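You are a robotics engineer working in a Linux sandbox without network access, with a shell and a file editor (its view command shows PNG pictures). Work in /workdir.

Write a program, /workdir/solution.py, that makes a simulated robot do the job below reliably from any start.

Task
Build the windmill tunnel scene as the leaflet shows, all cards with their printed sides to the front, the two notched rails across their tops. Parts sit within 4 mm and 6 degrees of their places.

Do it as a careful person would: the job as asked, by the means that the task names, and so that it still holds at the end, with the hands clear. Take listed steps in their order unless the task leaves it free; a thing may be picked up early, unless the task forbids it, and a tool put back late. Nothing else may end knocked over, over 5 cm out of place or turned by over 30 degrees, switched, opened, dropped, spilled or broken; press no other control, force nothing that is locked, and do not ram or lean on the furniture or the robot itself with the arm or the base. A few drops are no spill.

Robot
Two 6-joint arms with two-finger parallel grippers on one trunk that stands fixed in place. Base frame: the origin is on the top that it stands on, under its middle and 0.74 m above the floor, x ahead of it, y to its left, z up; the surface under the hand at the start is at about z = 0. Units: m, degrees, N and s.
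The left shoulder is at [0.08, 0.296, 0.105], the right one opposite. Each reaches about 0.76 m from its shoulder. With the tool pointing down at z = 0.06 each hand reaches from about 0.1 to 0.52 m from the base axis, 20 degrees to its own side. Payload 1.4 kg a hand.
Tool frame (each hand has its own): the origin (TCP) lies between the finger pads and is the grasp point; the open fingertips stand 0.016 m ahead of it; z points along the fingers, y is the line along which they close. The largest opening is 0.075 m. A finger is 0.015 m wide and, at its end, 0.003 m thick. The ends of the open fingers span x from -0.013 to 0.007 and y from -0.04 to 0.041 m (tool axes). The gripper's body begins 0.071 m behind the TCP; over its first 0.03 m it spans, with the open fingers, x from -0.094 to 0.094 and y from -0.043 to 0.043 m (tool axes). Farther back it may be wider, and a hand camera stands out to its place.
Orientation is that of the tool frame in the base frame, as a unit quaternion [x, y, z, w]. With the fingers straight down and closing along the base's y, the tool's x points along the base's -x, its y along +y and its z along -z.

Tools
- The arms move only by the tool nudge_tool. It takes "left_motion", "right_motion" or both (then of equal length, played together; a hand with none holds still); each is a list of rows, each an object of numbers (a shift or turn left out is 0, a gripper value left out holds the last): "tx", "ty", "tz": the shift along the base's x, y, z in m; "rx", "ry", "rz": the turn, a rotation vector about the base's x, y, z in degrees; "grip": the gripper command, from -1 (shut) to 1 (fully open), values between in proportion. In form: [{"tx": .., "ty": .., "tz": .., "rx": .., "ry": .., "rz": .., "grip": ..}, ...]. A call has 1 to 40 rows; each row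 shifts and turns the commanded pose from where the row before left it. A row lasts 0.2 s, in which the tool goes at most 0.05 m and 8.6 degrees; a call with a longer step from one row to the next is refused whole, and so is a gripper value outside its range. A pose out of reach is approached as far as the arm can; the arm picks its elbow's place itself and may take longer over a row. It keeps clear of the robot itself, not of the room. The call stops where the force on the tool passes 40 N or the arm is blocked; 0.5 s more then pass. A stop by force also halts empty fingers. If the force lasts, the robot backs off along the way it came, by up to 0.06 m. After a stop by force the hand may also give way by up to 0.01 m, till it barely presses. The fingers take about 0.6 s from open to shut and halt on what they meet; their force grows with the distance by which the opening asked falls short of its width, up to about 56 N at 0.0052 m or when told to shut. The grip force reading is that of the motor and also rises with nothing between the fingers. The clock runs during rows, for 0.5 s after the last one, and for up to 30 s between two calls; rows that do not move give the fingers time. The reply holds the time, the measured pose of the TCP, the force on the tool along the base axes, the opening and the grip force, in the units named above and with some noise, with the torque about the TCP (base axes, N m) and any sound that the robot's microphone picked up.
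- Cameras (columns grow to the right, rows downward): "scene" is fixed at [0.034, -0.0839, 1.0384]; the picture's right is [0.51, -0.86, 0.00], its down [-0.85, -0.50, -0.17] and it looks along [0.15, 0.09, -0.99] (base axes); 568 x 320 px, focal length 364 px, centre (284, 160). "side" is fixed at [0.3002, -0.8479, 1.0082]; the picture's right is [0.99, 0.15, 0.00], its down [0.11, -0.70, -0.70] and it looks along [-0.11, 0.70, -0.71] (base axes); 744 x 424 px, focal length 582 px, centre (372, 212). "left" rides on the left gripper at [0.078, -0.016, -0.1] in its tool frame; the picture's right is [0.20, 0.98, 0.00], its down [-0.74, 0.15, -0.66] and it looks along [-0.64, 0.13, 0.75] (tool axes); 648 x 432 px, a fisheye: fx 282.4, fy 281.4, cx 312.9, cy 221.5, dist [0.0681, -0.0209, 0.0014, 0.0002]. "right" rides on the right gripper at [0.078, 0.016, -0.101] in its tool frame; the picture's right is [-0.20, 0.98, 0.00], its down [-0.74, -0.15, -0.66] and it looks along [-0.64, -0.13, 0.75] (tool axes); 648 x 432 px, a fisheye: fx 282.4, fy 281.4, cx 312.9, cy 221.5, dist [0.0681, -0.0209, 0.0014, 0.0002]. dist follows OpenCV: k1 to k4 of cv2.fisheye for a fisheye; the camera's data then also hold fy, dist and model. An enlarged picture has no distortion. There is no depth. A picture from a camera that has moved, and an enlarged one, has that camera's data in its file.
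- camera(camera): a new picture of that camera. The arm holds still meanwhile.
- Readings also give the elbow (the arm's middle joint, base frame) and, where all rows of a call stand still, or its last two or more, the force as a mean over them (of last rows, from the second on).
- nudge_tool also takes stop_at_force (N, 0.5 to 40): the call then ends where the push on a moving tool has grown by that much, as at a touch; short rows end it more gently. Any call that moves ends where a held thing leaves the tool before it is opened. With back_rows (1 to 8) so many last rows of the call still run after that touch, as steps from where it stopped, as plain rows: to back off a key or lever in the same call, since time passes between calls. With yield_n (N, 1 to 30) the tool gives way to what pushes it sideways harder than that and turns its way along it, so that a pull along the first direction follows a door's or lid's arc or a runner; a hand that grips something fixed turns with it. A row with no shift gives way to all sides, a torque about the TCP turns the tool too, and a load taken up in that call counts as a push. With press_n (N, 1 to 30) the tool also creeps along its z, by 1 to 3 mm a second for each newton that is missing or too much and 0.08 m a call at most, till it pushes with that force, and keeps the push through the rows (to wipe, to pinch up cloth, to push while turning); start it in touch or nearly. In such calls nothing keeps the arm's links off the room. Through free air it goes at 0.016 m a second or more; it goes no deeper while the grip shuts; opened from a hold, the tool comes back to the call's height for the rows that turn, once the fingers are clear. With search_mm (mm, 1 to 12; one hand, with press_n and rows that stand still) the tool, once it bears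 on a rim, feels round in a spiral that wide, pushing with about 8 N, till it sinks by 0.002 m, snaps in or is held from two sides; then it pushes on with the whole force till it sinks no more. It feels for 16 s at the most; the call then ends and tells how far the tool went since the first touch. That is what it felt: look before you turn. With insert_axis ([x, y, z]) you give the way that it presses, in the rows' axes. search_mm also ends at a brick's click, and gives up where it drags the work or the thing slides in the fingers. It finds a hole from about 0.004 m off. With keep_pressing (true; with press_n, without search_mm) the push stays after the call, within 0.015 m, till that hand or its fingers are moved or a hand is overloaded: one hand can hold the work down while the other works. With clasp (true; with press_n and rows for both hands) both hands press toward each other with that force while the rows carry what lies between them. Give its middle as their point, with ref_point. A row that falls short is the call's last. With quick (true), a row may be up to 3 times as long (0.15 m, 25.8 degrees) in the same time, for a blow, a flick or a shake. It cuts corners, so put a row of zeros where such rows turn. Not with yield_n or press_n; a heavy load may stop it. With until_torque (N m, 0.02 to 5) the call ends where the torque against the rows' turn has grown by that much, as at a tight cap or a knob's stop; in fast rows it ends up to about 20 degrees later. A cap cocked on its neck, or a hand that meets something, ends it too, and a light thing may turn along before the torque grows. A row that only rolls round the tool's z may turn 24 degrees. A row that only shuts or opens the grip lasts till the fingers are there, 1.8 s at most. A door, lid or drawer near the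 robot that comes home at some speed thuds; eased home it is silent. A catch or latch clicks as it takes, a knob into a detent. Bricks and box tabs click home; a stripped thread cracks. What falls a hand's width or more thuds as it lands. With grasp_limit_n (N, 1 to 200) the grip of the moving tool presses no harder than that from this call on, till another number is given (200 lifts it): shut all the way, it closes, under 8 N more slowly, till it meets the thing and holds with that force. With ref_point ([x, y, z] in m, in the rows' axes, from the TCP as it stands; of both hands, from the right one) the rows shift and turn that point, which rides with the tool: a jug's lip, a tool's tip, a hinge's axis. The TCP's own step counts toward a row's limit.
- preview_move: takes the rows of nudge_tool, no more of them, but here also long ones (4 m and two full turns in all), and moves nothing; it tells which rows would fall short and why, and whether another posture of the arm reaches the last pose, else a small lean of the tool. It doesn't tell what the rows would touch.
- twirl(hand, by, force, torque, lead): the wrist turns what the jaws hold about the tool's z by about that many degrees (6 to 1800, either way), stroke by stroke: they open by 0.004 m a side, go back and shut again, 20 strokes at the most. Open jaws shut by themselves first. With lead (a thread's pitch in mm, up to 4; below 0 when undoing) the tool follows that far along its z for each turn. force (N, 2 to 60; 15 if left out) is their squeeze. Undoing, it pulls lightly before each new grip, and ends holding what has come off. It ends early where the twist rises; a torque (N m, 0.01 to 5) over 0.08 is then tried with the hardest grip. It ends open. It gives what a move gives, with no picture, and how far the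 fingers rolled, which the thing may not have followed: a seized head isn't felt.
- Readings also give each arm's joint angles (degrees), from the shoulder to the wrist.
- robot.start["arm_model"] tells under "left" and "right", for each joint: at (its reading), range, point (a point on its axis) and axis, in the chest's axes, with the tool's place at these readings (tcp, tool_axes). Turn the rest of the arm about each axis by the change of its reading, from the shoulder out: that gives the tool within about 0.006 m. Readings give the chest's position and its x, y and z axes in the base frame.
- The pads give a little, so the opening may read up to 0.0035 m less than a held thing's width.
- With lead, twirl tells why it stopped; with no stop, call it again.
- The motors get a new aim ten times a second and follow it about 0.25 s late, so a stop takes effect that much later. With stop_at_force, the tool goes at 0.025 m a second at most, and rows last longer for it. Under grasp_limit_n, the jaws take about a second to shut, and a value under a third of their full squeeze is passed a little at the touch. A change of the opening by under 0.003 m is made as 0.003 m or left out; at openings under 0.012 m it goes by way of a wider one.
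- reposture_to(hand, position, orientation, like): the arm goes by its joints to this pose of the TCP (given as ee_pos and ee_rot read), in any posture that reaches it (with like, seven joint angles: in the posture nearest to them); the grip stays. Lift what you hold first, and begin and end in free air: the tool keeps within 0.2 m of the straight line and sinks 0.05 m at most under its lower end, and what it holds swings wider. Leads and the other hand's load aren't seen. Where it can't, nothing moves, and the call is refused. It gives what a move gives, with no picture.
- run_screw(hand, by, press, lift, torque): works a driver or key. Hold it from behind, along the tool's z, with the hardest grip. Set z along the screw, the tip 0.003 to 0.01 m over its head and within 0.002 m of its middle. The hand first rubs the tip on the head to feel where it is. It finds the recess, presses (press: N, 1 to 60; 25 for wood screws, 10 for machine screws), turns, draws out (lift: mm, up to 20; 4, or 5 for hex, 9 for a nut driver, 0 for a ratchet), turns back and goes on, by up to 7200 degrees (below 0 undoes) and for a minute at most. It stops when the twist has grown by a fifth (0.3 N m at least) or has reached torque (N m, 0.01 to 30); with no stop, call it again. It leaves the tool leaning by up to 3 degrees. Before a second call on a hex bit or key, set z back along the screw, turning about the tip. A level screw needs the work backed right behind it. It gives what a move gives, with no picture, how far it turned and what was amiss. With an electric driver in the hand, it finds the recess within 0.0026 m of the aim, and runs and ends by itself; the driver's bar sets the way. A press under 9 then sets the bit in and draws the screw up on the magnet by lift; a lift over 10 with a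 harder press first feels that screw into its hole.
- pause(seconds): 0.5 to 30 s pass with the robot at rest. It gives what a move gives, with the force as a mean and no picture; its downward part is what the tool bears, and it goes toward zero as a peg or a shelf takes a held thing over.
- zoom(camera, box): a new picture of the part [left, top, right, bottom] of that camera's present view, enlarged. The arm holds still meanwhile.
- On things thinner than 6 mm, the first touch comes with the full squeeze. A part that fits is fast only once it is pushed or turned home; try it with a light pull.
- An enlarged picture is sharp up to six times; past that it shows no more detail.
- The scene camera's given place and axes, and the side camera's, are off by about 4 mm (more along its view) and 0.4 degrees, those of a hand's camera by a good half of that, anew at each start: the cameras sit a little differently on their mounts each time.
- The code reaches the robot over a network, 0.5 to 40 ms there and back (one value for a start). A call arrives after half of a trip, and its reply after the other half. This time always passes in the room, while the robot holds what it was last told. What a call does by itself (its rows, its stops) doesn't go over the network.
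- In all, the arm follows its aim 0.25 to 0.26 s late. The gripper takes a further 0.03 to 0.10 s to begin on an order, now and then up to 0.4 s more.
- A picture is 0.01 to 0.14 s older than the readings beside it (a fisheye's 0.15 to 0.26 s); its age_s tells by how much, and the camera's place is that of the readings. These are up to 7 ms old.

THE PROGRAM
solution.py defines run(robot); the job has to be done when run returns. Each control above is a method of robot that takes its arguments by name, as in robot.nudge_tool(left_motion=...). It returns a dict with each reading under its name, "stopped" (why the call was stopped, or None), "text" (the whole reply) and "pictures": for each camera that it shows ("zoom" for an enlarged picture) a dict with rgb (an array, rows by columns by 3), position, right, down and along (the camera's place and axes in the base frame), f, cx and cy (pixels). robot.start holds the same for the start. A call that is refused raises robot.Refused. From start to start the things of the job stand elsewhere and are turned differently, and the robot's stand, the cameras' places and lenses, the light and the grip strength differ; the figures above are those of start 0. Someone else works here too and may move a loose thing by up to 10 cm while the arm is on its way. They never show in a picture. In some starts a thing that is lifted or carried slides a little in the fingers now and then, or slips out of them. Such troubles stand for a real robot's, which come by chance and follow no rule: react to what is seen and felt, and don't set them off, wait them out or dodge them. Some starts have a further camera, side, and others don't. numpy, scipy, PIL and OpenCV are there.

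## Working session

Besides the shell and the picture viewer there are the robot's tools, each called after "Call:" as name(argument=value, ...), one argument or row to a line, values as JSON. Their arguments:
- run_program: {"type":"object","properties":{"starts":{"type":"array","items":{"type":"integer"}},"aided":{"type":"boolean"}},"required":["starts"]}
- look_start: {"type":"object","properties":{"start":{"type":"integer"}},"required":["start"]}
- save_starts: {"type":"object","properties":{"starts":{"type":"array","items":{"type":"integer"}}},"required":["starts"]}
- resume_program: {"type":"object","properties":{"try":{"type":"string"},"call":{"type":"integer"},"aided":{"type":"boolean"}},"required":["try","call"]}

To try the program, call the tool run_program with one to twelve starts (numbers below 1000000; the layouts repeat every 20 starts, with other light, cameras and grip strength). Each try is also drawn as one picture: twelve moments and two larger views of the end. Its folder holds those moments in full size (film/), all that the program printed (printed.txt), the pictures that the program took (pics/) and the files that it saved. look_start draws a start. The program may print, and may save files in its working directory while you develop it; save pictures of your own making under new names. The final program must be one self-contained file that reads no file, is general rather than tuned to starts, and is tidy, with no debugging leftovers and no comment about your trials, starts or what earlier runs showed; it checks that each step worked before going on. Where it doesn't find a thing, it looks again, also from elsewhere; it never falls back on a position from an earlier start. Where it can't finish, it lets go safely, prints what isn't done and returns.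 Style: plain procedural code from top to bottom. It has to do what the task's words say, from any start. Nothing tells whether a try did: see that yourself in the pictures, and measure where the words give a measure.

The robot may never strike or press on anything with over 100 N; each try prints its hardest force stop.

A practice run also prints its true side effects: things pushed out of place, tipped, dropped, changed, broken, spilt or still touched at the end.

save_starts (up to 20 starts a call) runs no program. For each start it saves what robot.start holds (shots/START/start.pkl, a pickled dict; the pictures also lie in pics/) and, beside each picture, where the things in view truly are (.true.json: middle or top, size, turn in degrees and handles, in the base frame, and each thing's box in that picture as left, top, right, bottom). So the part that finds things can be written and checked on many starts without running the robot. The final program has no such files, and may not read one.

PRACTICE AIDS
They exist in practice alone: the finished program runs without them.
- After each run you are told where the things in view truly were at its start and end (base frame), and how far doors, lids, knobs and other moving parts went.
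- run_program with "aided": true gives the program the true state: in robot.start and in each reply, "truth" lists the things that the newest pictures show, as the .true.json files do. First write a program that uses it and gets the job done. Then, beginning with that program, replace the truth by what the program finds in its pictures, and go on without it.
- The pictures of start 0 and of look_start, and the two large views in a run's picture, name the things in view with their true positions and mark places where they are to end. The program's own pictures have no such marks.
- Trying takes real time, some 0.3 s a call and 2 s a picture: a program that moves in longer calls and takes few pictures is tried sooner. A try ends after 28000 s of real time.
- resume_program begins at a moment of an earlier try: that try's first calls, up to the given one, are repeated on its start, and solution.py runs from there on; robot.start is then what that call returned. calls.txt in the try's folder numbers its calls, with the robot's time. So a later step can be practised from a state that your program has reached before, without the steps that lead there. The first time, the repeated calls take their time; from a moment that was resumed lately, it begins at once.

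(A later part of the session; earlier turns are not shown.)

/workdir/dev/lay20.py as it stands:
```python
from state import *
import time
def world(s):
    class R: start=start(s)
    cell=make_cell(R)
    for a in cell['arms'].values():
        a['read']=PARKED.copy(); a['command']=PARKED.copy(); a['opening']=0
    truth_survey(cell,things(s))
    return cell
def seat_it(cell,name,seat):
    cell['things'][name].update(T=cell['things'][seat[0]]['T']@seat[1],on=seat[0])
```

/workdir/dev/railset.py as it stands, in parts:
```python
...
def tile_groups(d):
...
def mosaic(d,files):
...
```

```bash
cd /workdir; cat src/h_task.py src/i_do.py src/j_run.py
```

```text
# ---------------------------------------------------------------- grasps and seats
# A seat is the name of a base or rack, or None for the table, with a pose in that thing's frame.

# For each kind: the opening to come and go with, and how far the part is lifted to be out of its seat.
OPENING = dict(card=14 * MM, title=8 * MM, rail=24 * MM, light=52 * MM)
LIFT = dict(card=20 * MM, title=20 * MM, rail=19 * MM, light=14 * MM)


def grasps_of(kind):
    """Tool poses in the part's frame, and what each costs."""
    raised = lambda tilt: 7 * MM * abs(np.sin(tilt * DEG))         # a tilted fingertip dips by one corner
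    if kind == "card":
        spots = [(shift(0, y * MM, CARD_H - 18 * MM) @ turn(X, tilt * DEG) @ turn(Z, side * np.pi / 2),
                  (y / 45) ** 2 + (tilt / 40) ** 2 + 0.5 * min(max(0, side * tilt) / 20, 1.5) ** 2)
                 for y in range(-30, 31, 15) for tilt in range(-45, 46, 5) for side in (-1, 1)]
    elif kind == "title":
        spots = [(shift(0, y * MM, TITLE_H - 9 * MM) @ turn(X, tilt * DEG) @ turn(Z, side * np.pi / 2), (y / 40) ** 2)
                 for y in (-27, -18, -9, 0, 9, 18, 27) for tilt in range(-56, 57, 4) for side in (-1, 1)
                 if abs(tilt) < 35 or y * tilt < 0 and abs(y) > 20]
    elif kind == "rail":
        spots = [(shift(x * MM, 0, RAIL_H - 8.5 * MM + raised(tilt)) @ turn(Y, tilt * DEG) @ turn(Z, side),
                  (x / 30) ** 2 + (tilt / 30) ** 2)
                 for x in (-22, 0, 22) for tilt in range(-40, 41, 5) for side in (0, np.pi)]
    else:
        spots = [(shift(z=BASE_TOP - RECESS_FLOOR + 1.5 * MM + raised(tilt)) @ turn(Z, yaw * DEG) @ turn(Y, tilt * DEG),
                  (tilt / 20) ** 2) for yaw in range(0, 360, 20) for tilt in range(-30, 31, 10)]
    return np.array([T @ turn(Y, np.pi) @ shift(z=-TIP) for T, _ in spots]), np.array([cost for _, cost in spots])


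def pose_of(cell, seat):
    return cell["things"][seat[0]]["T"] @ seat[1] if seat[0] else seat[1]


def seat_of(cell, item):
    """Where the part stands, with the lean that it has in its slot taken out."""
    if not item["on"]:
        return None, item["T"]
    local = inv(cell["things"][item["on"]]["T"]) @ item["T"]
    return item["on"], level(local, local[2, 3])


def ways_of(kind, seat):
    """The ways into or out of a seat: the part's lowest and highest pose in the seat's frame, and a cost.

    A card may lean as far as its slot allows, which extends the arm's reach. The title card's slot lies so
    close to the cards and rails that the hand may have to lean away and let the card slide home by itself."""
    up = shift(z=LIFT[kind])
    ways = [(np.eye(4), up, 0.0)]
    if kind == "card":
        ways += [(turn(Y, s * 1.2 * DEG), up @ turn(Y, s * 4 * DEG), 0.6) for s in (-1, 1)]
    if kind == "title" and seat[0] == "base":
        ways += [(shift(z=short * MM) @ turn(Y, -lean * DEG), up @ turn(Y, -lean * DEG), lean / 12)
                 for lean, short in ((4, 8), (7, 10.5), (10, 11.5))]
    return ways


def merits(cell, arm, item, seat, grasps, spare=1):
    """For each way and grasp, how comfortably the arm can take the part from this seat or set it there.

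    It has to have so many degrees and millimetres to spare."""
    kind, rows = item["kind"], []
    skip = [item["name"]] + (ORDER if kind == "rail" and seat[0] else [seat[0]] if kind in ("light", "title") else [])
    for *ends, cost in ways_of(kind, seat):
        low, high = [joints_for(arm, pose_of(cell, seat) @ end @ grasps) for end in ends]
        room = np.minimum(slack(arm, low, 24 * DEG), slack(arm, high, 24 * DEG))
        merit, good = np.full(len(grasps), -np.inf), room > spare * DEG
        if good.any():
            gap = clearance(cell, arm, low[good], OPENING[kind], skip=skip, floor=-5 * MM) / MM
            tight = 5 / (np.maximum(room[good] / DEG, 0) + 1) + 8 / (np.maximum(gap, 0) + 1) - np.minimum(gap, 0)
            merit[good] = np.where(gap > spare, -tight, -np.inf)
        rows.append(merit - cost)
    return np.array(rows)


def places_of(cell, name):
    """Where the part belongs on the base; a list, as some parts may be turned."""
    if name == "light":
        return [("base", shift(RECESS_X, 0, RECESS_FLOOR) @ turn(Z, yaw * DEG)) for yaw in range(0, 360, 20)]
    if name.startswith("rail"):
        taken = [np.sign(seat_of(cell, t)[1][1, 3]) for t in cell["things"].values()
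                 if t["kind"] == "rail" and t["on"] and t["name"] != name]
        return [("base", shift(-11 * MM, side * RAIL_Y, RAIL_SEAT) @ turn(Z, yaw))
                for side in (-1, 1) for yaw in (0, np.pi) if side not in taken]
    return [("base", shift(SLOT_X[name], 0, BASE_FLOOR))]


def stations(cell, item):
    """Free slots, or free spots on the table, where the part can be put down to be taken anew."""
    others = [t for t in cell["things"].values() if t is not item]
    if item["kind"] in ("card", "title"):
        seats = [(t["name"], shift(x, 0, t["shape"]["floor"]) @ turn(Z, yaw))
                 for t in others if t["kind"] in ("base", "rack")
                 for x in t["shape"][item["kind"] + " slots"] for yaw in (0, np.pi)]
        return [s for s in seats if all(np.linalg.norm(pose_of(cell, s)[:3, 3] - t["T"][:3, 3]) > 8 * MM
                                        for t in others if t["on"])]
    seats = [(None, on_table(x, y, yaw * DEG)) for x in (0.15, 0.2, 0.25, 0.3) for y in np.arange(-0.15, 0.31, 0.075)
             for yaw in (range(0, 360, 45) if item["kind"] == "rail" else [0])]
    outline = lattice(item["shape"]["low"], item["shape"]["high"], 0.017)
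    return [s for s in seats if all(box_distance(*box_of(t), moved(s[1], outline)).min() > 0.025 for t in others)]


def next_move(cell, item, places):
    """The arm, grasp and seat with which the part's best route to one of its places begins, and whether it ends there.

    If no single grasp serves well both where it is and where it belongs, the route leads over stations."""
    arms, (grasps, cost), carrier = list(cell["arms"].values()), grasps_of(item["kind"]), holding(cell, item)
    if carrier:
        grasps, cost = np.vstack([grasps, inv(carrier["in_hand"])[None]]), np.r_[cost, 0]

    def rated(seats, setting=None):
        """For each seat, arm and grasp, its merit, less a penalty for grasps like those that have failed there."""
        table = np.array([[merits(cell, arm, item, seat, grasps).max(axis=0) for arm in arms] for seat in seats])
        for side, failed, while_setting in item["failures"]:
            if while_setting == setting:
                alike = abs(grasps - failed)[:, :3, :3].max(axis=(1, 2)) < 0.2
                table[:, list(cell["arms"]).index(side)] -= 2.5 * alike
        return table - cost / 2

    if carrier:
        source = np.array([[-np.inf] * (len(grasps) - 1) + [0 if arm is carrier else -np.inf] for arm in arms])
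    else:
        source = rated([seat_of(cell, item)], False)[0]
    seats, table, onward = list(places), rated(places, True), np.zeros(len(places))
    if (source + table).max() < -4.5 and (free := stations(cell, item)):
        seats, table, onward = seats + free, np.vstack([table, rated(free)]), np.r_[onward, [-np.inf] * len(free)]
        for _ in range(2):
            best = (table + onward[:, None, None]).max(axis=0)
            onward = np.maximum(onward, (table + best).max(axis=(1, 2)) - 1)
    total = source + table + onward[:, None, None]
    while np.isfinite(total.max()):
        s, a, g = np.unravel_index(total.argmax(), total.shape)
        arm, grasp = arms[a], grasps[g]
        note("==", item["name"], arm["side"], "merit %.1f %.1f" % (total.max(), onward[s]), seats[s][0], seats[s][1][:2, 3] / MM, grasp[:3, 2], moved(grasp, TIP * Z) / MM)
        if not carrier and not permitted(cell, arm, item, seat_of(cell, item), grasp):
            total[:, a, g] = -np.inf
        elif not permitted(cell, arm, item, seats[s], grasp):
            total[s, a, g] = -np.inf
        else:
            return arm, grasp, seats[s], s < len(places)
    raise Trouble("no grasp for the %s" % item["name"])


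def best_way(cell, arm, item, seat, grasp):
    """The part's lowest and highest pose in the seat's frame for this grasp."""
    merit = merits(cell, arm, item, seat, grasp[None], -2.5)[:, 0]
    if not np.isfinite(merit.max()):
        raise Trouble("no room for the hand with this grasp of the %s" % item["name"])
    return ways_of(item["kind"], seat)[merit.argmax()][:2]


def permitted(cell, arm, item, seat, grasp):
    """Whether the robot would let the hand go to this seat, or a little nearer to its body, and rise from it."""
    low, high = [pose_of(cell, seat) @ end @ grasp for end in best_way(cell, arm, item, seat, grasp)]
    over = leaning(arm, shift(z=0.03) @ high, moved(high, TIP * Z) + 0.03 * Z)
    nearer = [shift(*6 * MM * unit((body - low[:3, 3]) * (1, 1, 0))) @ low for body in (np.zeros(3), arm["point"][0])]
    tests = [np.clip(joints_for(arm, T), *(arm["limits"] + (DEG, -DEG)).T) for T in [high] + nearer]
    return over is not None and all(allowed(cell, arm, q) for q in tests + [over])


# ---------------------------------------------------------------- taking and setting a part

# What to add to the aim, across and along the slot, when a part has not gone in.
RETRIES = np.array([(0, 0), (0, 0), (0, 1.6), (0, -1.6), (1.2, 0), (-1.2, 0), (0, 3), (0, -3)]) * MM


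def hover(cell, arm, T, pivot, opening=None):
    """Travels to pose T, or as near to it as the joints and a safe gap to all things allow."""
    spots = [leaning(arm, T @ shift(y=side * MM), pivot) for side in (0, 6, -6, 12, -12)]
    spots = [q for q in spots if q is not None]
    if not spots:
        raise Trouble("out of the %s arm's reach" % arm["side"])
    gaps = clearance(cell, arm, spots, opening or arm["opening"], load_of(arm))
    travel(cell, arm, spots[np.minimum(gaps, 11 * MM).round(3).argmax()], opening)


def reachable(arm, T, pivot):
    """Pose T, leaned about a point of the tool as far as the joints need."""
    q = leaning(arm, T, moved(T, pivot), 0.7 * DEG)
    if q is None:
        raise Trouble("out of the %s arm's reach" % arm["side"])
    return tool_at(arm, q)


def take(cell, arm, item, grasp):
    kind, holder = item["kind"], cell["things"][item["on"] or item["name"]]
    if kind == "rail" and go_watch(cell, arm, item, 0.2, 0.27):     # from right above, a rail hardly stands out
        look_at(cell, arm, item, holder)
    low, high = best_way(cell, arm, item, seat_of(cell, item), grasp)
    overlap = item["shape"]["high"][2] - moved(grasp, TIP * Z)[2]
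    above = shift(z=overlap + (16 if kind in ("card", "title") else 34) * MM)
    goal = pose_of(cell, seat_of(cell, item)) @ low @ grasp
    for _ in range(3):
        hover(cell, arm, above @ goal, moved(above @ goal, TIP * Z), OPENING[kind])
        look_at(cell, arm, item, holder)
        note("  found", item["name"], "%.2f" % item["match"], (pose_of(cell, seat_of(cell, item)) @ low @ grasp - goal)[:3, 3] / MM)
        if item["match"] < 0.35:
            if kind in ("light", "rail") and item["on"]:
                item.update(T=level(item["T"]), on=None, missed=1)
            raise Missing("the %s isn't where it was" % item["name"])
        goal = pose_of(cell, seat_of(cell, item)) @ low @ grasp
        if miss_at(tool_of(arm), above @ goal, FINGERTIPS) < 25 * MM:
            break
    astride = shift(*(moved(item["T"] @ grasp, TIP * Z) - moved(goal, TIP * Z))) @ goal
    for rise, tolerance, weights, step in ((overlap + 4 * MM, 1.2, (0.5, 1, 0.3), 8), (0, 1, (0.7, 1, 0.7), 5)):
        aim = reachable(arm, shift(z=rise) @ astride, TIP * Z)
        if steer(cell, arm, aim, FINGERTIPS, tolerance * MM, weights, step * MM) > 3.5 * MM:
            withdraw(cell, arm, item)
            raise Trouble("the fingers don't get round the %s" % item["name"])
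    steer(cell, arm, goal, FINGERTIPS, 1 * MM, (0.6, 1, 0.6))
    set_grip(cell, arm, 0)
    note("took", item["name"], "opening %.1f" % (arm["opening"] / MM))
    if not -4 * MM < arm["opening"] - thickness_of(item) < 1.5 * MM or arm["opening"] < 0.5 * MM:
        set_grip(cell, arm, OPENING[kind])
        withdraw(cell, arm, item)
        raise Trouble("the fingers have missed the %s" % item["name"])
    in_hand = slid_to(inv(grasp), inv(tool_of(arm)) @ item["T"])
    out = pose_of(cell, seat_of(cell, item)) @ high @ inv(in_hand)
    arm.update(held=item, in_hand=in_hand, as_taken=in_hand)
    item["on"] = None
    steer(cell, arm, out, moved(in_hand, foot_of(item)), 2 * MM, step=4 * MM, rounds=2)


def line_up(cell, arm, seat, offset, watcher):
    """Brings the held part, by sight, right over its seat. Gives its lowest and highest pose on the way in."""
    item, holder, watched = arm["held"], cell["things"].get(seat[0]), False
    for look in range(5):
        view = look_at(cell, arm, item, holder)
        fit_held(cell, arm, view, bool(watcher) and (watched or look == 0))
        if look == 0:
            if watcher:
                watched = watch_held(cell, arm, holder)
                fit_held(cell, arm, view, watched)
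            low, high = best_way(cell, arm, item, seat, inv(arm["in_hand"]))
        goal = pose_of(cell, seat) @ offset @ high
        off = moved(inv(goal) @ item["T"], foot_of(item)) - foot_of(item)
        note("  look", (off / MM).round(1).tolist())
        if look and abs(off[:, :2]).max() < 1.6 * MM and np.ptp(off[:, 2]) < 2.5 * MM:
            break
        steer(cell, arm, goal @ inv(arm["in_hand"]), moved(arm["in_hand"], foot_of(item)), 0.8 * MM, (0.6, 1, 0.3))
    return low, high


def seen_in_seat(cell, watcher, item, seat, *spreads):
    """The part's pose in its seat's frame, as a free arm's camera sees it; None where it isn't plain."""
    middle = shift(z=item["shape"]["high"][2] / 2)
    plays = [(middle if i else np.eye(4), spread) for i, spread in enumerate(spreads)]
    T = watch(cell, watcher, item, cell["things"][seat[0]], plays)
    if T is not None:
        note("  over", ((moved(inv(pose_of(cell, seat)) @ T, foot_of(item)) - foot_of(item)) / MM).round(1).tolist(), rotvec(inv(pose_of(cell, seat)) @ T) / DEG)
        return inv(pose_of(cell, seat)) @ T


def lower_into(cell, arm, seat, watcher):
    """Lines the held part up and lowers it into its seat; lifts it and tries again where it doesn't go in."""
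    item = arm["held"]
    tool_for = lambda T: pose_of(cell, seat) @ T @ inv(arm["in_hand"])
    for across, along in RETRIES:
        offset = shift(across, along) if item["kind"] != "rail" else shift(along, across)
        low, high = line_up(cell, arm, seat, offset, watcher)
        beyond = tool_for(shift(z=-2 * MM) @ low)
        left = press_down(cell, arm, tool_for(offset @ high), beyond, arm["in_hand"][:3, 3]) - 2 * MM
        note("  left %.1f" % (left / MM))
        if watcher and item["kind"] == "title":                     # it may have been pushed up between the pads
            if (seen := seen_in_seat(cell, watcher, item, seat, (0.7, 1.2, 3, 2, 1, 0.5))) is not None:
                left = max(left, moved(seen, foot_of(item))[:, 2].max() - low[2, 3] - 0.5 * MM)
        if left < (6 * MM if item["kind"] == "light" else max(0.4 * (high[2, 3] - low[2, 3] - 4 * MM), 1.5 * MM)):
            return
        steer(cell, arm, tool_for(shift(z=4 * MM) @ high), moved(arm["in_hand"], foot_of(item)), 2 * MM, rounds=3)
    raise Trouble("the %s doesn't go into its place" % item["name"])


def draw_upright(cell, arm, watcher, rail, seat):
    """The cards may all lean one way in their slots. The rail, still in the fingers, draws them upright."""
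    for _ in range(4):
        seen = seen_in_seat(cell, watcher, rail, seat, (3, 1, 1, 0.4, 0.4, 0.4))
        if seen is None or abs(seen[0, 3]) < 1 * MM:
            break
        note("  UPRIGHT", seen[0, 3] / MM)
        goal = shift(*-seen[0, 3] * pose_of(cell, seat)[:3, 0]) @ tool_of(arm)
        steer(cell, arm, goal, FINGERTIPS, 0.8 * MM, (1, 0.5, 0.5), 2 * MM, 4)


def withdraw(cell, arm, item):
    """Draws the open fingers up off the part."""
    rise = max(corners_of(item)[:, 2].max() - moved(tool_of(arm), TIP * Z)[2], 0) + 8 * MM
    steer(cell, arm, reachable(arm, shift(z=rise) @ tool_of(arm), TIP * Z), FINGERTIPS, 3 * MM, step=5 * MM, rounds=2)


# How far a part may be from its seat when it hasn't gone home: in mm and degrees, like PLAY.
AMISS = dict(card=(0.7, 2, 5, 2.5, 2.5, 0.5), title=(1, 4, 5, 9, 4, 0.5),
             rail=(3, 3, 6, 7, 3, 1), light=(4, 4, 4, 6, 6, 0))


def check_seat(cell, item, watcher=None):
    """Makes sure that a part stands all the way down in its place on the base, looking from elsewhere if need be."""
    kind, seat, item["home"] = item["kind"], ("base", item["place"]), False
    allowance = np.array([2.5 if kind == "rail" else 4, 4, 3.5]) * MM
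    elsewhere = [(arm, distance) for distance in (0.28, 0.22) for arm in nearest_arms(cell, item)]
    for arm, distance in [(watcher, None)] * bool(watcher) + elsewhere:
        if distance:
            park(cell)
        if distance is None or go_watch(cell, arm, item, distance, distance + 0.06):
            if (seen := seen_in_seat(cell, arm, item, seat, PLAY[kind], AMISS[kind])) is not None:
                item["home"] = (abs(moved(seen, foot_of(item)) - foot_of(item)) < allowance).all()
                if not item["home"]:
                    item.update(T=pose_of(cell, seat) @ seen, rest=seat[1] @ seen)
                    raise Trouble("the %s isn't all the way home" % item["name"])
                return
    raise Missing("the %s isn't to be seen in its place" % item["name"])


def set_down(cell, arm, seat):
    """Sets the held part into the seat. Gives the other arm if that has it in view."""
    item, watcher = arm["held"], other_arm(cell, arm)
    T = shift(z=11 * MM) @ pose_of(cell, seat) @ best_way(cell, arm, item, seat, inv(arm["in_hand"]))[1]
    hover(cell, arm, T @ inv(arm["in_hand"]), T[:3, 3])
    if not seat[0] or item["kind"] == "light" or not go_watch(cell, watcher, item):
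        watcher = None
    lower_into(cell, arm, seat, watcher)
    arm["held"] = None
    item.update(T=pose_of(cell, seat), on=seat[0], rest=seat[1], failures=[])
    if item["kind"] == "rail" and seat[0]:
        with suppress(Trouble):
            draw_upright(cell, arm, watcher or arm, item, seat)
    set_grip(cell, arm, OPENING[item["kind"]])
    withdraw(cell, arm, item)
    look_at(cell, arm, item, cell["things"][seat[0] or item["name"]])
    note("  set", item["name"], "match %.2f" % item["match"], (inv(pose_of(cell, seat)) @ item["T"])[:3, 3] / MM, rotvec(inv(pose_of(cell, seat)) @ item["T"]) / DEG)
    return watcher


def follow_fall(cell, item):
    """A part that slips out right over a seat falls into it. Any other has to be looked for."""
    for seat in places_of(cell, item["name"]) + stations(cell, item):
        if seat[0] and miss_at(level(pose_of(cell, seat)), level(item["T"]), foot_of(item)) < 6 * MM:
            item.update(T=pose_of(cell, seat), on=seat[0], rest=seat[1])
            return
    item.update(T=level(item["T"]), missed=1)


# ---------------------------------------------------------------- the job

STEPS = ["light"] + ORDER + ["rail 1", "rail 2", "title"]           # in the leaflet's order


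def bring(cell, name):
    """Takes the part to its place, by way of stations where it has to, and checks it there."""
    item = cell["things"][name]
    for _ in range(4):
        park(cell)
        if item["kind"] in ("card", "title") and not item["on"] and not holding(cell, item):
            raise Missing("the %s card has fallen" % name)
        arm, grasp, seat, last = next_move(cell, item, places_of(cell, name))
        try:
            if not arm["held"]:
                take(cell, arm, item, grasp)
            watcher = set_down(cell, arm, seat)
        except Trouble as trouble:
            if not isinstance(trouble, Missing):
                item["failures"].append((arm["side"], grasp, bool(arm["held"])))
            raise
        if last:
            if watcher:
                with suppress(Blocked):
                    travel(cell, arm, PARKED)
            item["place"] = seat[1]
            return check_seat(cell, item, watcher or arm)
    raise Trouble("no route for the %s" % name)


def persist(cell, step, *arguments):
    """Repeats a step till it has worked. After each setback it looks at the whole table anew."""
    for attempt in range(7):
        try:
            if attempt and step is not survey:
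                survey(cell)
            return step(cell, *arguments)
        except (Trouble, cell["robot"].Refused) as trouble:
            print("Setback:", trouble)
            note("SETBACK", trouble)
    raise Trouble("too many setbacks")


def steps_left(cell):
    return [name for name in STEPS if not cell["things"].get(name, {}).get("home")]


def build(cell):
    """Does the steps in their order. A rail that a later step has shifted is set anew."""
    for _ in range(len(STEPS) + 4):
        for name in steps_left(cell)[:1]:
            persist(cell, bring, name)
            for rail in [cell["things"][other] for other in ("rail 1", "rail 2") if other != name]:
                if rail["home"]:
                    with suppress(Trouble):
                        check_seat(cell, rail)
                    note("  RECHECK", rail["name"], rail["home"])


def raise_arms(cell):
    """Nothing is known of the table yet, so the hands go straight up before they swing out."""
    for arm in cell["arms"].values():
        T = tool_of(arm)
        up = [leaning(arm, shift(z=s) @ T, moved(T, TIP * Z) + s * Z) for s in (0.02, 0.04, 0.06)]
        play(cell, arm, [q for q in up if q is not None] + [np.r_[arm["read"][0], RAISED[1:]], PARKED])


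def let_go(cell):
    """Puts down what a hand still holds, in a free slot or on a free spot of the table."""
    for arm in cell["arms"].values():
        if item := arm["held"]:
            item["failures"] = []
            set_down(cell, arm, next_move(cell, item, stations(cell, item))[2])


def run(robot):
    cell = make_cell(robot)
    try:
        raise_arms(cell)
        persist(cell, survey)
        persist(cell, calibrate)
        cell["things"].update(loose_parts())
        persist(cell, survey)
        persist(cell, name_cards)
        build(cell)
    except (Trouble, robot.Refused) as trouble:
        print("Stopped:", trouble)
        note("TROUBLE", trouble)
    for step in (let_go, park):
        with suppress(Trouble):
            persist(cell, step)
    surveyed(cell)
    print("Not in place: " + ", ".join(steps_left(cell)) if steps_left(cell) else "The scene is built.")
```

```bash
cd /workdir; cat build.sh; ls dev; cat dev/r.sh; cat dev/railset.py; ls dev/*debug* src/../dev/z* 2>/dev/null; cat dev/final.py | head -70
```

```text
#!/bin/bash
# usage: build.sh [extra files]   (development build with debug helpers)
cd /workdir; cat src/[a-z]_*.py dev/debug.py "$@" > solution.py; python3 -c "import ast;ast.parse(open('solution.py').read())"
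a.png
aided.py
b.png
c.png
collect.py
debug.py
draw.py
dry.py
ev.py
feas.py
final.py
fit000.jpg
ident.py
kin.py
lay.py
lay.txt
lay20.py
left.png
lib0.py
lib1.py
logs.py
m.png
m1.png
meas.py
mont.py
probe1.py
r.sh
railset.py
right.png
scenes.py
scenes0.png
scenes1.png
solution_025.py
solution_027.py
solution_029.py
src_024
src_028
src_029
state.py
sub.py
sum.py
t1.py
t10.py
t11.py
t12.py
t13.py
t14.py
t15.py
t16.py
t17.py
t18.py
t19.py
t2.py
t20.py
t21.py
t22.py
t23.py
t24.py
t25.py
t26.py
t3.py
t30.py
t31.py
t4.py
t40.py
t41.py
t42.py
t43.py
t44.py
t5.py
t50.py
t51.py
t52.py
t53.py
t54.py
t55.py
t56.py
t57.py
t58.py
t6.py
t60.py
t61.py
t7.py
t8.py
t9.py
truth.py
vis.py
x_hand.py
x_prev.py
#!/bin/bash
# run a script from stdin with the dev helpers on the path
cd /workdir/dev; cat > /tmp/r_$$.py; PYTHONPATH=/workdir/dev:$PYTHONPATH python3 /tmp/r_$$.py "$@"
"""scene mosaics (the survey after calibration) of earlier runs, with the layout's true things"""
from state import *
import json,os
from lay20 import *
g['note']=lambda *w:None
def tile_groups(d):
    fs=sorted(glob.glob(d+'/pics/*_zoom.json'),key=lambda f:int(f.split('/')[-1].split('_')[0]))
    s0=np.array(json.load(open(d+'/pics/000_scene.json'))['position']);G=[];prev=-9
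    for f in fs:
        j=json.load(open(f));n=int(f.split('/')[-1].split('_')[0])
        if np.linalg.norm(np.array(j['position'])-s0)<1e-3:
            if n>prev+2: G.append([])
            G[-1].append(f);prev=n
    return [x for x in G if len(x)>2]
def mosaic(d,files):
    w=json.load(open(d+'/pics/000_scene.json'));w['rgb']=cv2.imread(d+'/pics/000_scene.png')[...,::-1]
    whole=make_view(w);scale=3
    outline=np.clip(project(whole,box_corners((*TABLE[0],0),(*TABLE[1],0.1))),0,whole['size'])
    low,size=outline.min(axis=0),np.ptp(outline,axis=0);centre=(whole['centre']+0.5-low)*scale
    rgb=np.full((*np.int32(size*scale)[::-1],3),128,np.uint8)
    for f in files:
        part=json.load(open(f));part['rgb']=cv2.imread(f[:-4]+'png')[...,::-1].copy()
        k=scale*whole['f']/part['f'];M=np.c_[k*np.eye(2),centre-0.5-k*(np.array([part['cx'],part['cy']])-0.5)]
        cv2.warpAffine(part['rgb'],M,rgb.shape[1::-1],rgb,cv2.INTER_CUBIC,cv2.BORDER_TRANSPARENT)
    return make_view(dict(part,rgb=rgb,f=scale*whole['f'],cx=centre[0],cy=centre[1]))
if __name__=='__main__':
    for d in sorted(glob.glob('/workdir/runs/0[12]*')):
        if os.path.exists(d+'/pics/000_scene.json'): print(d[-12:],[len(x) for x in tile_groups(d)],end='; ')
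dev/debug.py
"""Builds the debug-free solution.py from src."""
import re, glob, ast, builtins
text = "".join(open(f).read() for f in sorted(glob.glob("/workdir/src/[a-z]_*.py")))
text = text.replace('return note("align refused")', "return")
text = text.replace('''for free, part in zip(freedoms, z.reshape(-1, 6))],
                pieces=pieces, piece_match=match)''', "for free, part in zip(freedoms, z.reshape(-1, 6))])")
text = "".join(l for l in text.splitlines(True) if not re.match(r"\s*(note|log|log_play|trace|debug_fit|surveyed|TRACE\.append)\(", l))
text = re.sub(r"\n{2,}(# -{20,})", r"\n\n\n\1", text)
open("/workdir/solution.py", "w").write(text)
tree = ast.parse(text)
names = [n for n in ast.walk(tree) if isinstance(n, ast.Name)]
loaded = {n.id for n in names if isinstance(n.ctx, ast.Load)}
defined = {n.id for n in names if not isinstance(n.ctx, ast.Load)} | {n.name for n in ast.walk(tree) if isinstance(n, (ast.FunctionDef, ast.ClassDef))} \
    | {n.arg for n in ast.walk(tree) if isinstance(n, ast.arg)} | {(a.asname or a.name) for n in ast.walk(tree) if isinstance(n, (ast.Import, ast.ImportFrom)) for a in n.names} \
    | {n.name for n in ast.walk(tree) if isinstance(n, ast.ExceptHandler) and n.name}
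print("undefined:", loaded - defined - set(dir(builtins)))
print("never used:", defined - loaded)
for f in tree.body:
    if isinstance(f, ast.FunctionDef):
        ns = [n for n in ast.walk(f) if isinstance(n, ast.Name)]
        un = ({n.id for n in ns if isinstance(n.ctx, ast.Store)} | {a.arg for a in ast.walk(f) if isinstance(a, ast.arg)}) - {n.id for n in ns if isinstance(n.ctx, ast.Load)} - {"_"}
        if un: print("unused in", f.name, un)
keys = {k.arg for n in ast.walk(tree) if isinstance(n, ast.Call) and (getattr(n.func, "id", "") == "dict" or getattr(n.func, "attr", "") == "update") for k in n.keywords if k.arg}
strings = {n.value for n in ast.walk(tree) if isinstance(n, ast.Constant) and isinstance(n.value, str)}
print("keys never read:", keys - strings)
L = text.splitlines()
print(len(L), "lines; longer than 120:", sum(len(l) > 120 for l in L), "longest", max(map(len, L)))
```

View /workdir/runs/023_start64/scene062.png

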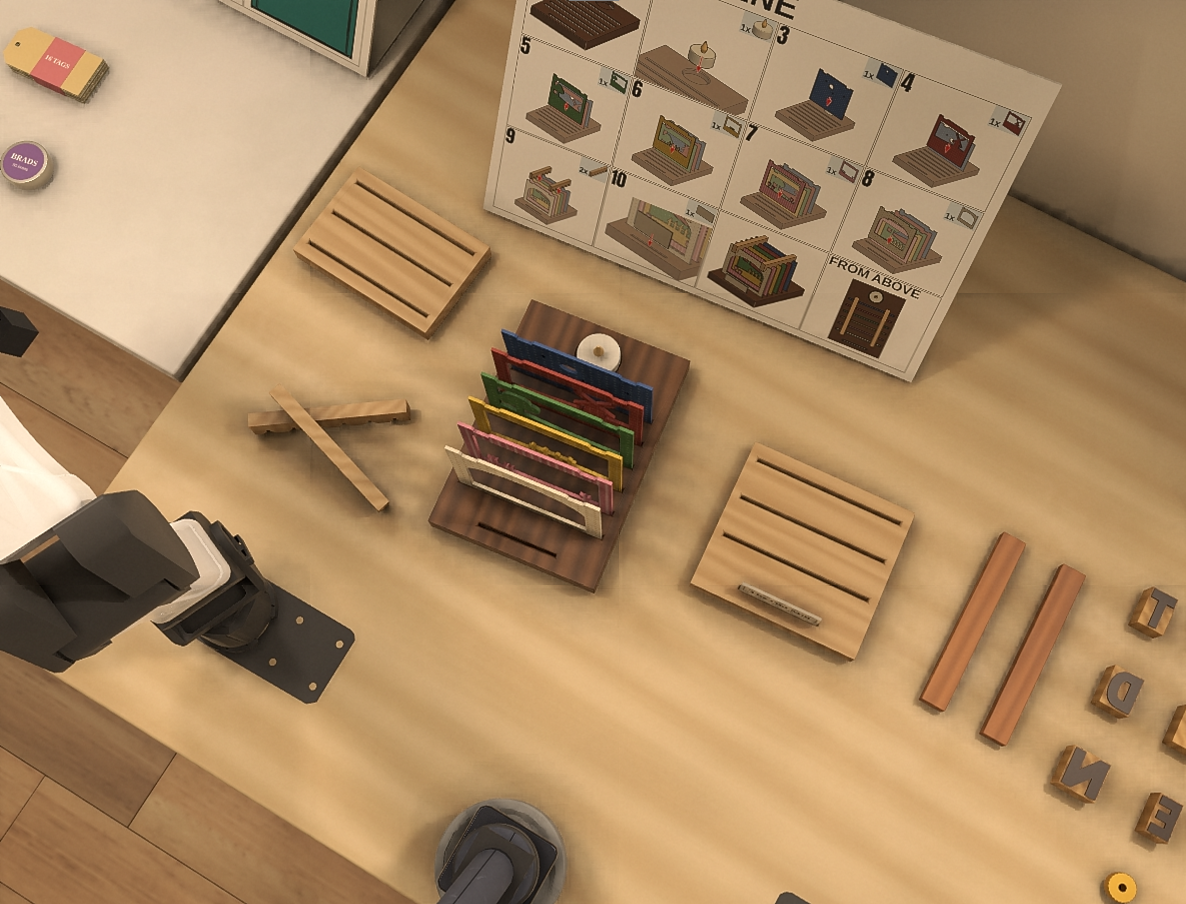

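```bash
cd /workdir; cat dev/debug.py; cat dev/state.py; cat dev/lay20.py; cat dev/dry.py; dev/r.sh <<'EOF'
from railset import *
d='/workdir/runs/030_start124'
G=tile_groups(d);print([ (x[0][-14:],len(x)) for x in G])
EOF
ls runs/030_start124 runs/023_start64 | head -60
```

```text
# DEBUG
import pickle, time
np.set_printoptions(precision=1, suppress=True, linewidth=200)
LOGN = [0]; TRACE = []; TR = []
def log(cell, tag, reply, **more):
    LOGN[0] += 1
    arms = {s: {k: v for k, v in a.items() if k not in ("lens", "held")} | dict(held=a["held"] and a["held"]["name"]) for s, a in cell["arms"].items()}
    pic = dict(reply["pictures"]["zoom"]) if "zoom" in reply["pictures"] else dict(list(reply["pictures"].values())[0])
    if tag == "scene": cv2.imwrite("scene%03d.png" % LOGN[0], pic["rgb"][..., ::-1])
    else: pic["rgb"] = cv2.imencode(".jpg", np.ascontiguousarray(pic["rgb"]), [1, 97])[1]
    if tag == "scene": del pic["rgb"]
    pickle.dump(dict(tag=tag, pic=pic, truth=reply.get("truth"), arms=arms, room=cell["room"], things={n: {k: v for k, v in t.items() if k != "shape"} for n, t in cell["things"].items()}, **more), open("log%03d.pkl" % LOGN[0], "wb"))
def surveyed(cell):
    log(cell, "whole", cell["robot"].camera(camera="scene"))
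def note(*words):
    open("notes.txt", "a").write("[%d] " % LOGN[0] + " ".join(str(w) for w in words) + "\n")
def trace(*words):
    open("trace.txt", "a").write("[%d] " % LOGN[0] + " ".join(str(w) for w in words) + " | " + " ".join("%.1f,%.1f,%.1f" % tuple(t / MM) for t in TRACE) + "\n")
    TRACE.clear()
def debug_fit(view, res, text, quality):
    im = view.setdefault("overlay", np.ascontiguousarray(view["rgb"][..., ::-1])); P = res["pieces"]
    if len(P["owner"]):
        a = project(view, placed(res["poses"], P["owner"], P["middle"] - 0.6 * P["half"])); b = project(view, placed(res["poses"], P["owner"], P["middle"] + 0.6 * P["half"]))
        for u, v, m in zip(a, b, res["piece_match"]):
            cv2.line(im, tuple(np.int32(u * 16)), tuple(np.int32(v * 16)), (0, 255, 0) if m > 0.6 else (255, 200, 0) if m > 0.25 else (255, 0, 255), 1, cv2.LINE_AA, 4)
    view["line"] = view.get("line", 0) + 16
    t = "%d %s %.2f | " % (LOGN[0], text, quality) + " ".join("%.2f/%d" % m for m in zip(res["match"], res["seen"]))
    cv2.putText(im, t, (3, view["line"]), 0, .5, (0, 0, 0), 3); cv2.putText(im, t, (3, view["line"]), 0, .5, (255, 255, 255), 1)
    cv2.imwrite("fit%03d.jpg" % LOGN[0], im)
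def truth_pose(t):
    yaw = (t["yaw"] + 90) * DEG
    return on_table(*t["centre"][:2], yaw) @ shift(z=t["foot_top_z"][0])
def truth_survey(cell, truth):
    T = {}; rails = 0
    for t in truth:
        c = t["name"].split()[0]; P = truth_pose(t)
        if t["name"] == "slotted base": T["base"] = thing("base", "base", base_shape(), P)
        if c in ORDER and "card" in t["name"]: T[c] = thing(c, "card", card_shape(c), P @ shift(-t["tilt"] * MM) @ turn(Y, t["tilt"] * DEG), "rack 1" if c in ("yellow", "blue", "cream") else "rack 2")
        if "title card" in t["name"]: T["title"] = thing("title", "title", title_shape(), P, "rack 2")
        if c == "battery": T["light"] = thing("light", "light", light_shape(), P)
        if c == "notched":
            rails += 1; T["rail %d" % rails] = thing("rail %d" % rails, "rail", rail_shape(), P)
    T["rack 1"] = thing("rack 1", "rack", rack_shape(3), level(T["blue"]["T"]))
    T["rack 2"] = thing("rack 2", "rack", rack_shape(4), level(T["red"]["T"]) @ shift(18 * MM))
    for t in T.values():
        if t["on"]:
            x = (inv(T[t["on"]]["T"]) @ t["T"])[0, 3]; xs = T[t["on"]]["shape"]["title slots"]
            t["rest"] = shift(xs[abs(xs - x).argmin()], 0, RACK_FLOOR)
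    cell["things"] = T
    far = max(corners_of(t)[:, 0].max() for t in T.values())
    far = max([far] + [t["centre"][0] + 0.165 for t in truth if "spacing" in t["name"]])
    cell["room"] = dict(cell["room"], leaflet=(shift(far + 0.005) @ turn(Y, 30 * DEG), np.array([0, -1, 0]), np.array([0.2, 1, 0.35])))
def log_play(arm, reply, rows, pace, cut):
    s = arm["side"]; q = np.radians(reply[s + "_joint angles"])[JOINTS]; place = forward(arm, q)[:3, 3]; J = jacobian(arm, q, place)[:3]
    q = q + J.T @ np.linalg.solve(J @ J.T + 0.2 ** 2 * np.eye(3), reply[s + "_ee_pos"] - place)
    open("play.txt", "a").write(" ".join("%.3f" % v for v in [LOGN[0], s == "left", rows, pace, bool(cut), bool(arm["held"]), *arm["command"] / DEG, *q / DEG, *reply[s + "_contact_force"]]) + "\n")
_make_view, _cropped = make_view, cropped
def make_view(picture): return dict(_make_view(picture), rgb=picture["rgb"])
def cropped(view, points, border=60):
    v = _cropped(view, points, border); low = np.int32(np.round(view["centre"] - v["centre"]))
    return dict(v, rgb=view["rgb"][low[1]:low[1] + v["size"][1], low[0]:low[0] + v["size"][0]])
from truth import *
from logs import logs
g=load();exec(open('/workdir/dev/debug.py').read(),g);globals().update(g)
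g['note']=lambda *w:print(*w)
from mont import mont
def shape_of(t):
    k=t['kind']
    return base_shape() if k=='base' else card_shape(t['name'] if t['name'] in ORDER else None) if k=='card' else title_shape() if k=='title' else rail_shape() if k=='rail' else light_shape() if k=='light' else rack_shape(3 if t['name']=='rack 1' else 4)
def cell_of(e):
    cell=dict(things={n:dict(dict(missed=0),**t,shape=shape_of(t)) for n,t in e['things'].items()},arms={s:dict(a) for s,a in e['arms'].items()},room=e['room'] if isinstance(e['room'],dict) else dict(zip(('mast','leaflet'),e['room'])))
    for a in cell['arms'].values():
        a.setdefault('shift',np.eye(4))
        if 'shifted' in a: m=a.pop('shifted');a.update(point=a['point']-m,tool=shift(*-m)@a['tool'],shift=shift(*m))
    for a in cell['arms'].values(): a['held']=cell['things'][a['held']] if a['held'] else None
    return cell
def last(): return sorted(glob.glob('/workdir/runs/*'))[-1].split('/')[-1]
def rect(v,T,u,w,origin,ur,wr,s=6,grid=5):
    """rectified picture of the plane origin + a*u + b*w in frame T (mm)"""
    a,b=np.meshgrid(np.arange(ur[0],ur[1],1/s),np.arange(wr[1],wr[0],-1/s))
    P=(np.array(origin)+a[...,None]*u+b[...,None]*w)*MM
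    uv=project(v,moved(T,P.reshape(-1,3))).reshape(a.shape+(2,)).astype(np.float32)
    im=cv2.remap(np.ascontiguousarray(v['rgb'][...,::-1]),uv,None,cv2.INTER_CUBIC)
    for i in range(-200,200,grid):
        for j in range(-200,200,grid):
            if grid: cv2.circle(im,(int(round((i-ur[0])*s)),int(round((wr[1]-j)*s))),1,(255,255,255) if i%(2*grid) or j%(2*grid) else (0,255,255),-1)
    return im
def replay(L,n):
    e=L[n-1];cell=cell_of(e);arm=cell['arms'][e['side']];v=make_view(e['pic']);v['T']=tool_of(arm)@arm['eye']
    return cell,arm,v
def true_in_base(e,item):
    """true centre of the part in the base's frame (mm), and the estimate's own centre"""
    tb=[t for t in e['truth'] if t['name'].startswith('slotted')]
    key={'rail':'notched','light':'battery','title':'white title'}.get(item['kind'],item['name'])
    tr=[t for t in e['truth'] if t['name'].startswith(key)]
    if not tb or not tr: return None
    t=min(tr,key=lambda t:np.linalg.norm(t['centre']-item['T'][:3,3]))
    return moved(inv(truth_pose(tb[0])),t['centre'])/MM
def est_in_base(B,T,item): return moved(inv(B)@T,[0,0,(0.035 if item['kind']=='light' else item['shape']['high'][2])/2])/MM
from state import *
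import time
def world(s):
    class R: start=start(s)
    cell=make_cell(R)
    for a in cell['arms'].values():
        a['read']=PARKED.copy(); a['command']=PARKED.copy(); a['opening']=0
    truth_survey(cell,things(s))
    return cell
def seat_it(cell,name,seat):
    cell['things'][name].update(T=cell['things'][seat[0]]['T']@seat[1],on=seat[0])
"""Dry run of planner and paths on made-up layouts with an ideal robot and ideal sight."""
import os; os.environ["OMP_NUM_THREADS"] = os.environ["OPENBLAS_NUM_THREADS"] = "1"
from lay20 import *
import sys
LOG = []
def play_(cell, arm, path, opening=None, pace=1.0):
    q = np.clip(path[-1], arm["limits"][:, 0] + 0.2 * DEG, arm["limits"][:, 1] - 0.2 * DEG)
    arm["command"] = arm["read"] = np.array(q)
    if opening is not None: arm["opening"] = opening
    if arm["held"]: arm["held"]["T"] = tool_of(arm) @ arm["in_hand"]
    return True
CUR = [None]
def set_grip_(cell, arm, opening): arm["opening"] = opening or thickness_of(CUR[0])
def look_(cell, arm, item, holder): item["match"] = 1
def watch_(cell, w, item, holder, plays): return item["T"]
_go = g["go_watch"]
def go_(cell, w, item, *a):
    ok = _go(cell, w, item, *a)
    if not ok: LOG.append("nowatch:" + item["name"])
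    return ok
_bring = g["bring"]
def bring_(cell, name):
    CUR[0] = cell["things"][name]; return _bring(cell, name)
_take = g["take"]
def take_(cell, arm, item, grasp):
    LOG.append(item["name"][0] + arm["side"][0].upper()); return _take(cell, arm, item, grasp)
def survey_(cell): park(cell)
g.update(play=play_, set_grip=set_grip_, look_at=look_, watch=watch_, fit_held=lambda *a: None, allowed=lambda *a: True, survey=survey_, go_watch=go_,
         note=lambda *a: None, trace=lambda *a: None, bring=bring_, take=take_, STICTION=np.full(6, 1e-9), print=lambda *a: LOG.append("[%s]" % a[-1]))
def made_up(seed):
    rng = np.random.default_rng(seed)
    for _ in range(2000):
        cell = world(seed % 20); T = cell["things"]; flips = ""
        class R: Refused = KeyError
        cell["robot"] = R
        groups = [group_of(cell, t) for t in T.values() if not t["on"]]
        for gr in groups:
            k = gr[0]["kind"]; flip = rng.random() < dict(base=0.4, rack=0.0).get(k, 0)
            j = dict(base=(15, 6), rack=(15, 12), rail=(20, 25), light=(35, 90))[k]
            D = shift(*rng.uniform(-1, 1, 2) * j[0] * MM) @ turn(Z, rng.uniform(-1, 1) * j[1] * DEG + np.pi * flip, gr[0]["T"][:3, 3])
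            for t in gr: t["T"] = D @ t["T"]
        pts = lambda t: moved(t["T"], lattice(t["shape"]["low"], t["shape"]["high"], 0.01))
        if all(box_distance(*box_of(a[0]), pts(b[0])).min() > 0.022 for a in groups for b in groups if a is not b) and \
           all(np.linalg.norm((pts(a[0]) - p)[:, :2], axis=1).min() > 0.075 for a in groups for p in ([0.04, 0.296, 0], [0.04, -0.296, 0], [0, 0, 0])):
            far = max(corners_of(t)[:, 0].max() for t in T.values()); L = cell["room"]["leaflet"]
            cell["room"]["leaflet"] = (shift(max(0, far + 0.02 - L[0][0, 3])) @ L[0],) + L[1:]
            return cell
if __name__ == "__main__":
    for seed in map(int, sys.argv[1:]):
        cell = made_up(seed); LOG.clear(); t0 = time.time()
        if cell is None: print(seed, "none"); continue
        b = cell["things"]["base"]["T"]
        n = [len(lookouts(cell, a, moved(b, BASE_TOP * Z), 6)) for a in cell["arms"].values()]
        try: g["build"](cell)
        except Trouble as e: LOG.append("FAILED")
        out = [x for i, x in enumerate(LOG) if not (x[0] in "[n" and x in LOG[:i])]
        print(seed, "base %.2f %.2f %4.0f" % (b[0, 3], b[1, 3], yaw_of(b) / DEG), n if min(n) < 6 else "", " ".join(out), "%.0fs" % (time.time() - t0), flush=True)
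[('/004_zoom.json', 9), ('/049_zoom.json', 9), ('/560_zoom.json', 9), ('/595_zoom.json', 9), ('/630_zoom.json', 9), ('/665_zoom.json', 9), ('/709_zoom.json', 9), ('/740_zoom.json', 9)]
runs/023_start64:
calls.txt
film
film.png
fit001.jpg
fit003.jpg
fit004.jpg
fit005.jpg
fit006.jpg
fit007.jpg
fit008.jpg
fit009.jpg
fit010.jpg
fit011.jpg
fit012.jpg
fit013.jpg
fit014.jpg
fit015.jpg
fit018.jpg
fit019.jpg
fit020.jpg
fit021.jpg
fit022.jpg
fit023.jpg
fit024.jpg
fit025.jpg
fit026.jpg
fit027.jpg
fit028.jpg
fit029.jpg
fit030.jpg
fit031.jpg
fit032.jpg
fit033.jpg
fit034.jpg
fit035.jpg
fit036.jpg
fit037.jpg
fit038.jpg
fit039.jpg
fit040.jpg
fit041.jpg
fit042.jpg
fit043.jpg
fit044.jpg
fit045.jpg
fit046.jpg
fit047.jpg
fit048.jpg
fit049.jpg
fit050.jpg
fit051.jpg
fit052.jpg
fit053.jpg
fit054.jpg
fit055.jpg
fit056.jpg
fit057.jpg
fit058.jpg
fit059.jpg
```

```bash
cd /workdir; dev/r.sh <<'EOF'
from railset import *
d='/workdir/runs/030_start124'
G=tile_groups(d)
v=mosaic(d,G[2]);cv2.imwrite('/workdir/dev/a.png',v['rgb'][250:750,100:800,::-1])
EOF
cat runs/030_start124/printed.txt; sed -n 545,600p runs/030_start124/calls.txt | cut -c1-150 | head -30
```

```text
Setback: the rail 1 has slipped out of the hand
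Setback: the rail 1 can't be found
Setback: the rail 1 can't be found
Setback: the rail 1 can't be found
Setback: the rail 1 can't be found
Setback: the rail 1 can't be found
Setback: the rail 1 can't be found
Stopped: too many setbacks
Not in place: rail 1, rail 2, title
545 770.7 s zoom
546 775.5 s nudge_tool
547 781.0 s nudge_tool
548 781.0 s zoom
549 785.2 s nudge_tool
550 786.5 s zoom
551 786.5 s zoom
552 786.6 s zoom
553 786.6 s zoom
554 786.7 s zoom
555 786.7 s zoom
556 786.8 s zoom
557 786.8 s zoom
558 786.8 s zoom
559 809.8 s nudge_tool
560 809.8 s zoom
561 817.6 s nudge_tool
562 826.6 s nudge_tool
563 826.6 s zoom
564 831.9 s nudge_tool
565 836.9 s nudge_tool
566 836.9 s zoom
567 840.3 s nudge_tool
568 848.7 s nudge_tool
569 848.7 s zoom
570 855.9 s nudge_tool
571 860.4 s nudge_tool
572 860.5 s zoom
573 864.9 s nudge_tool
574 871.0 s nudge_tool
```

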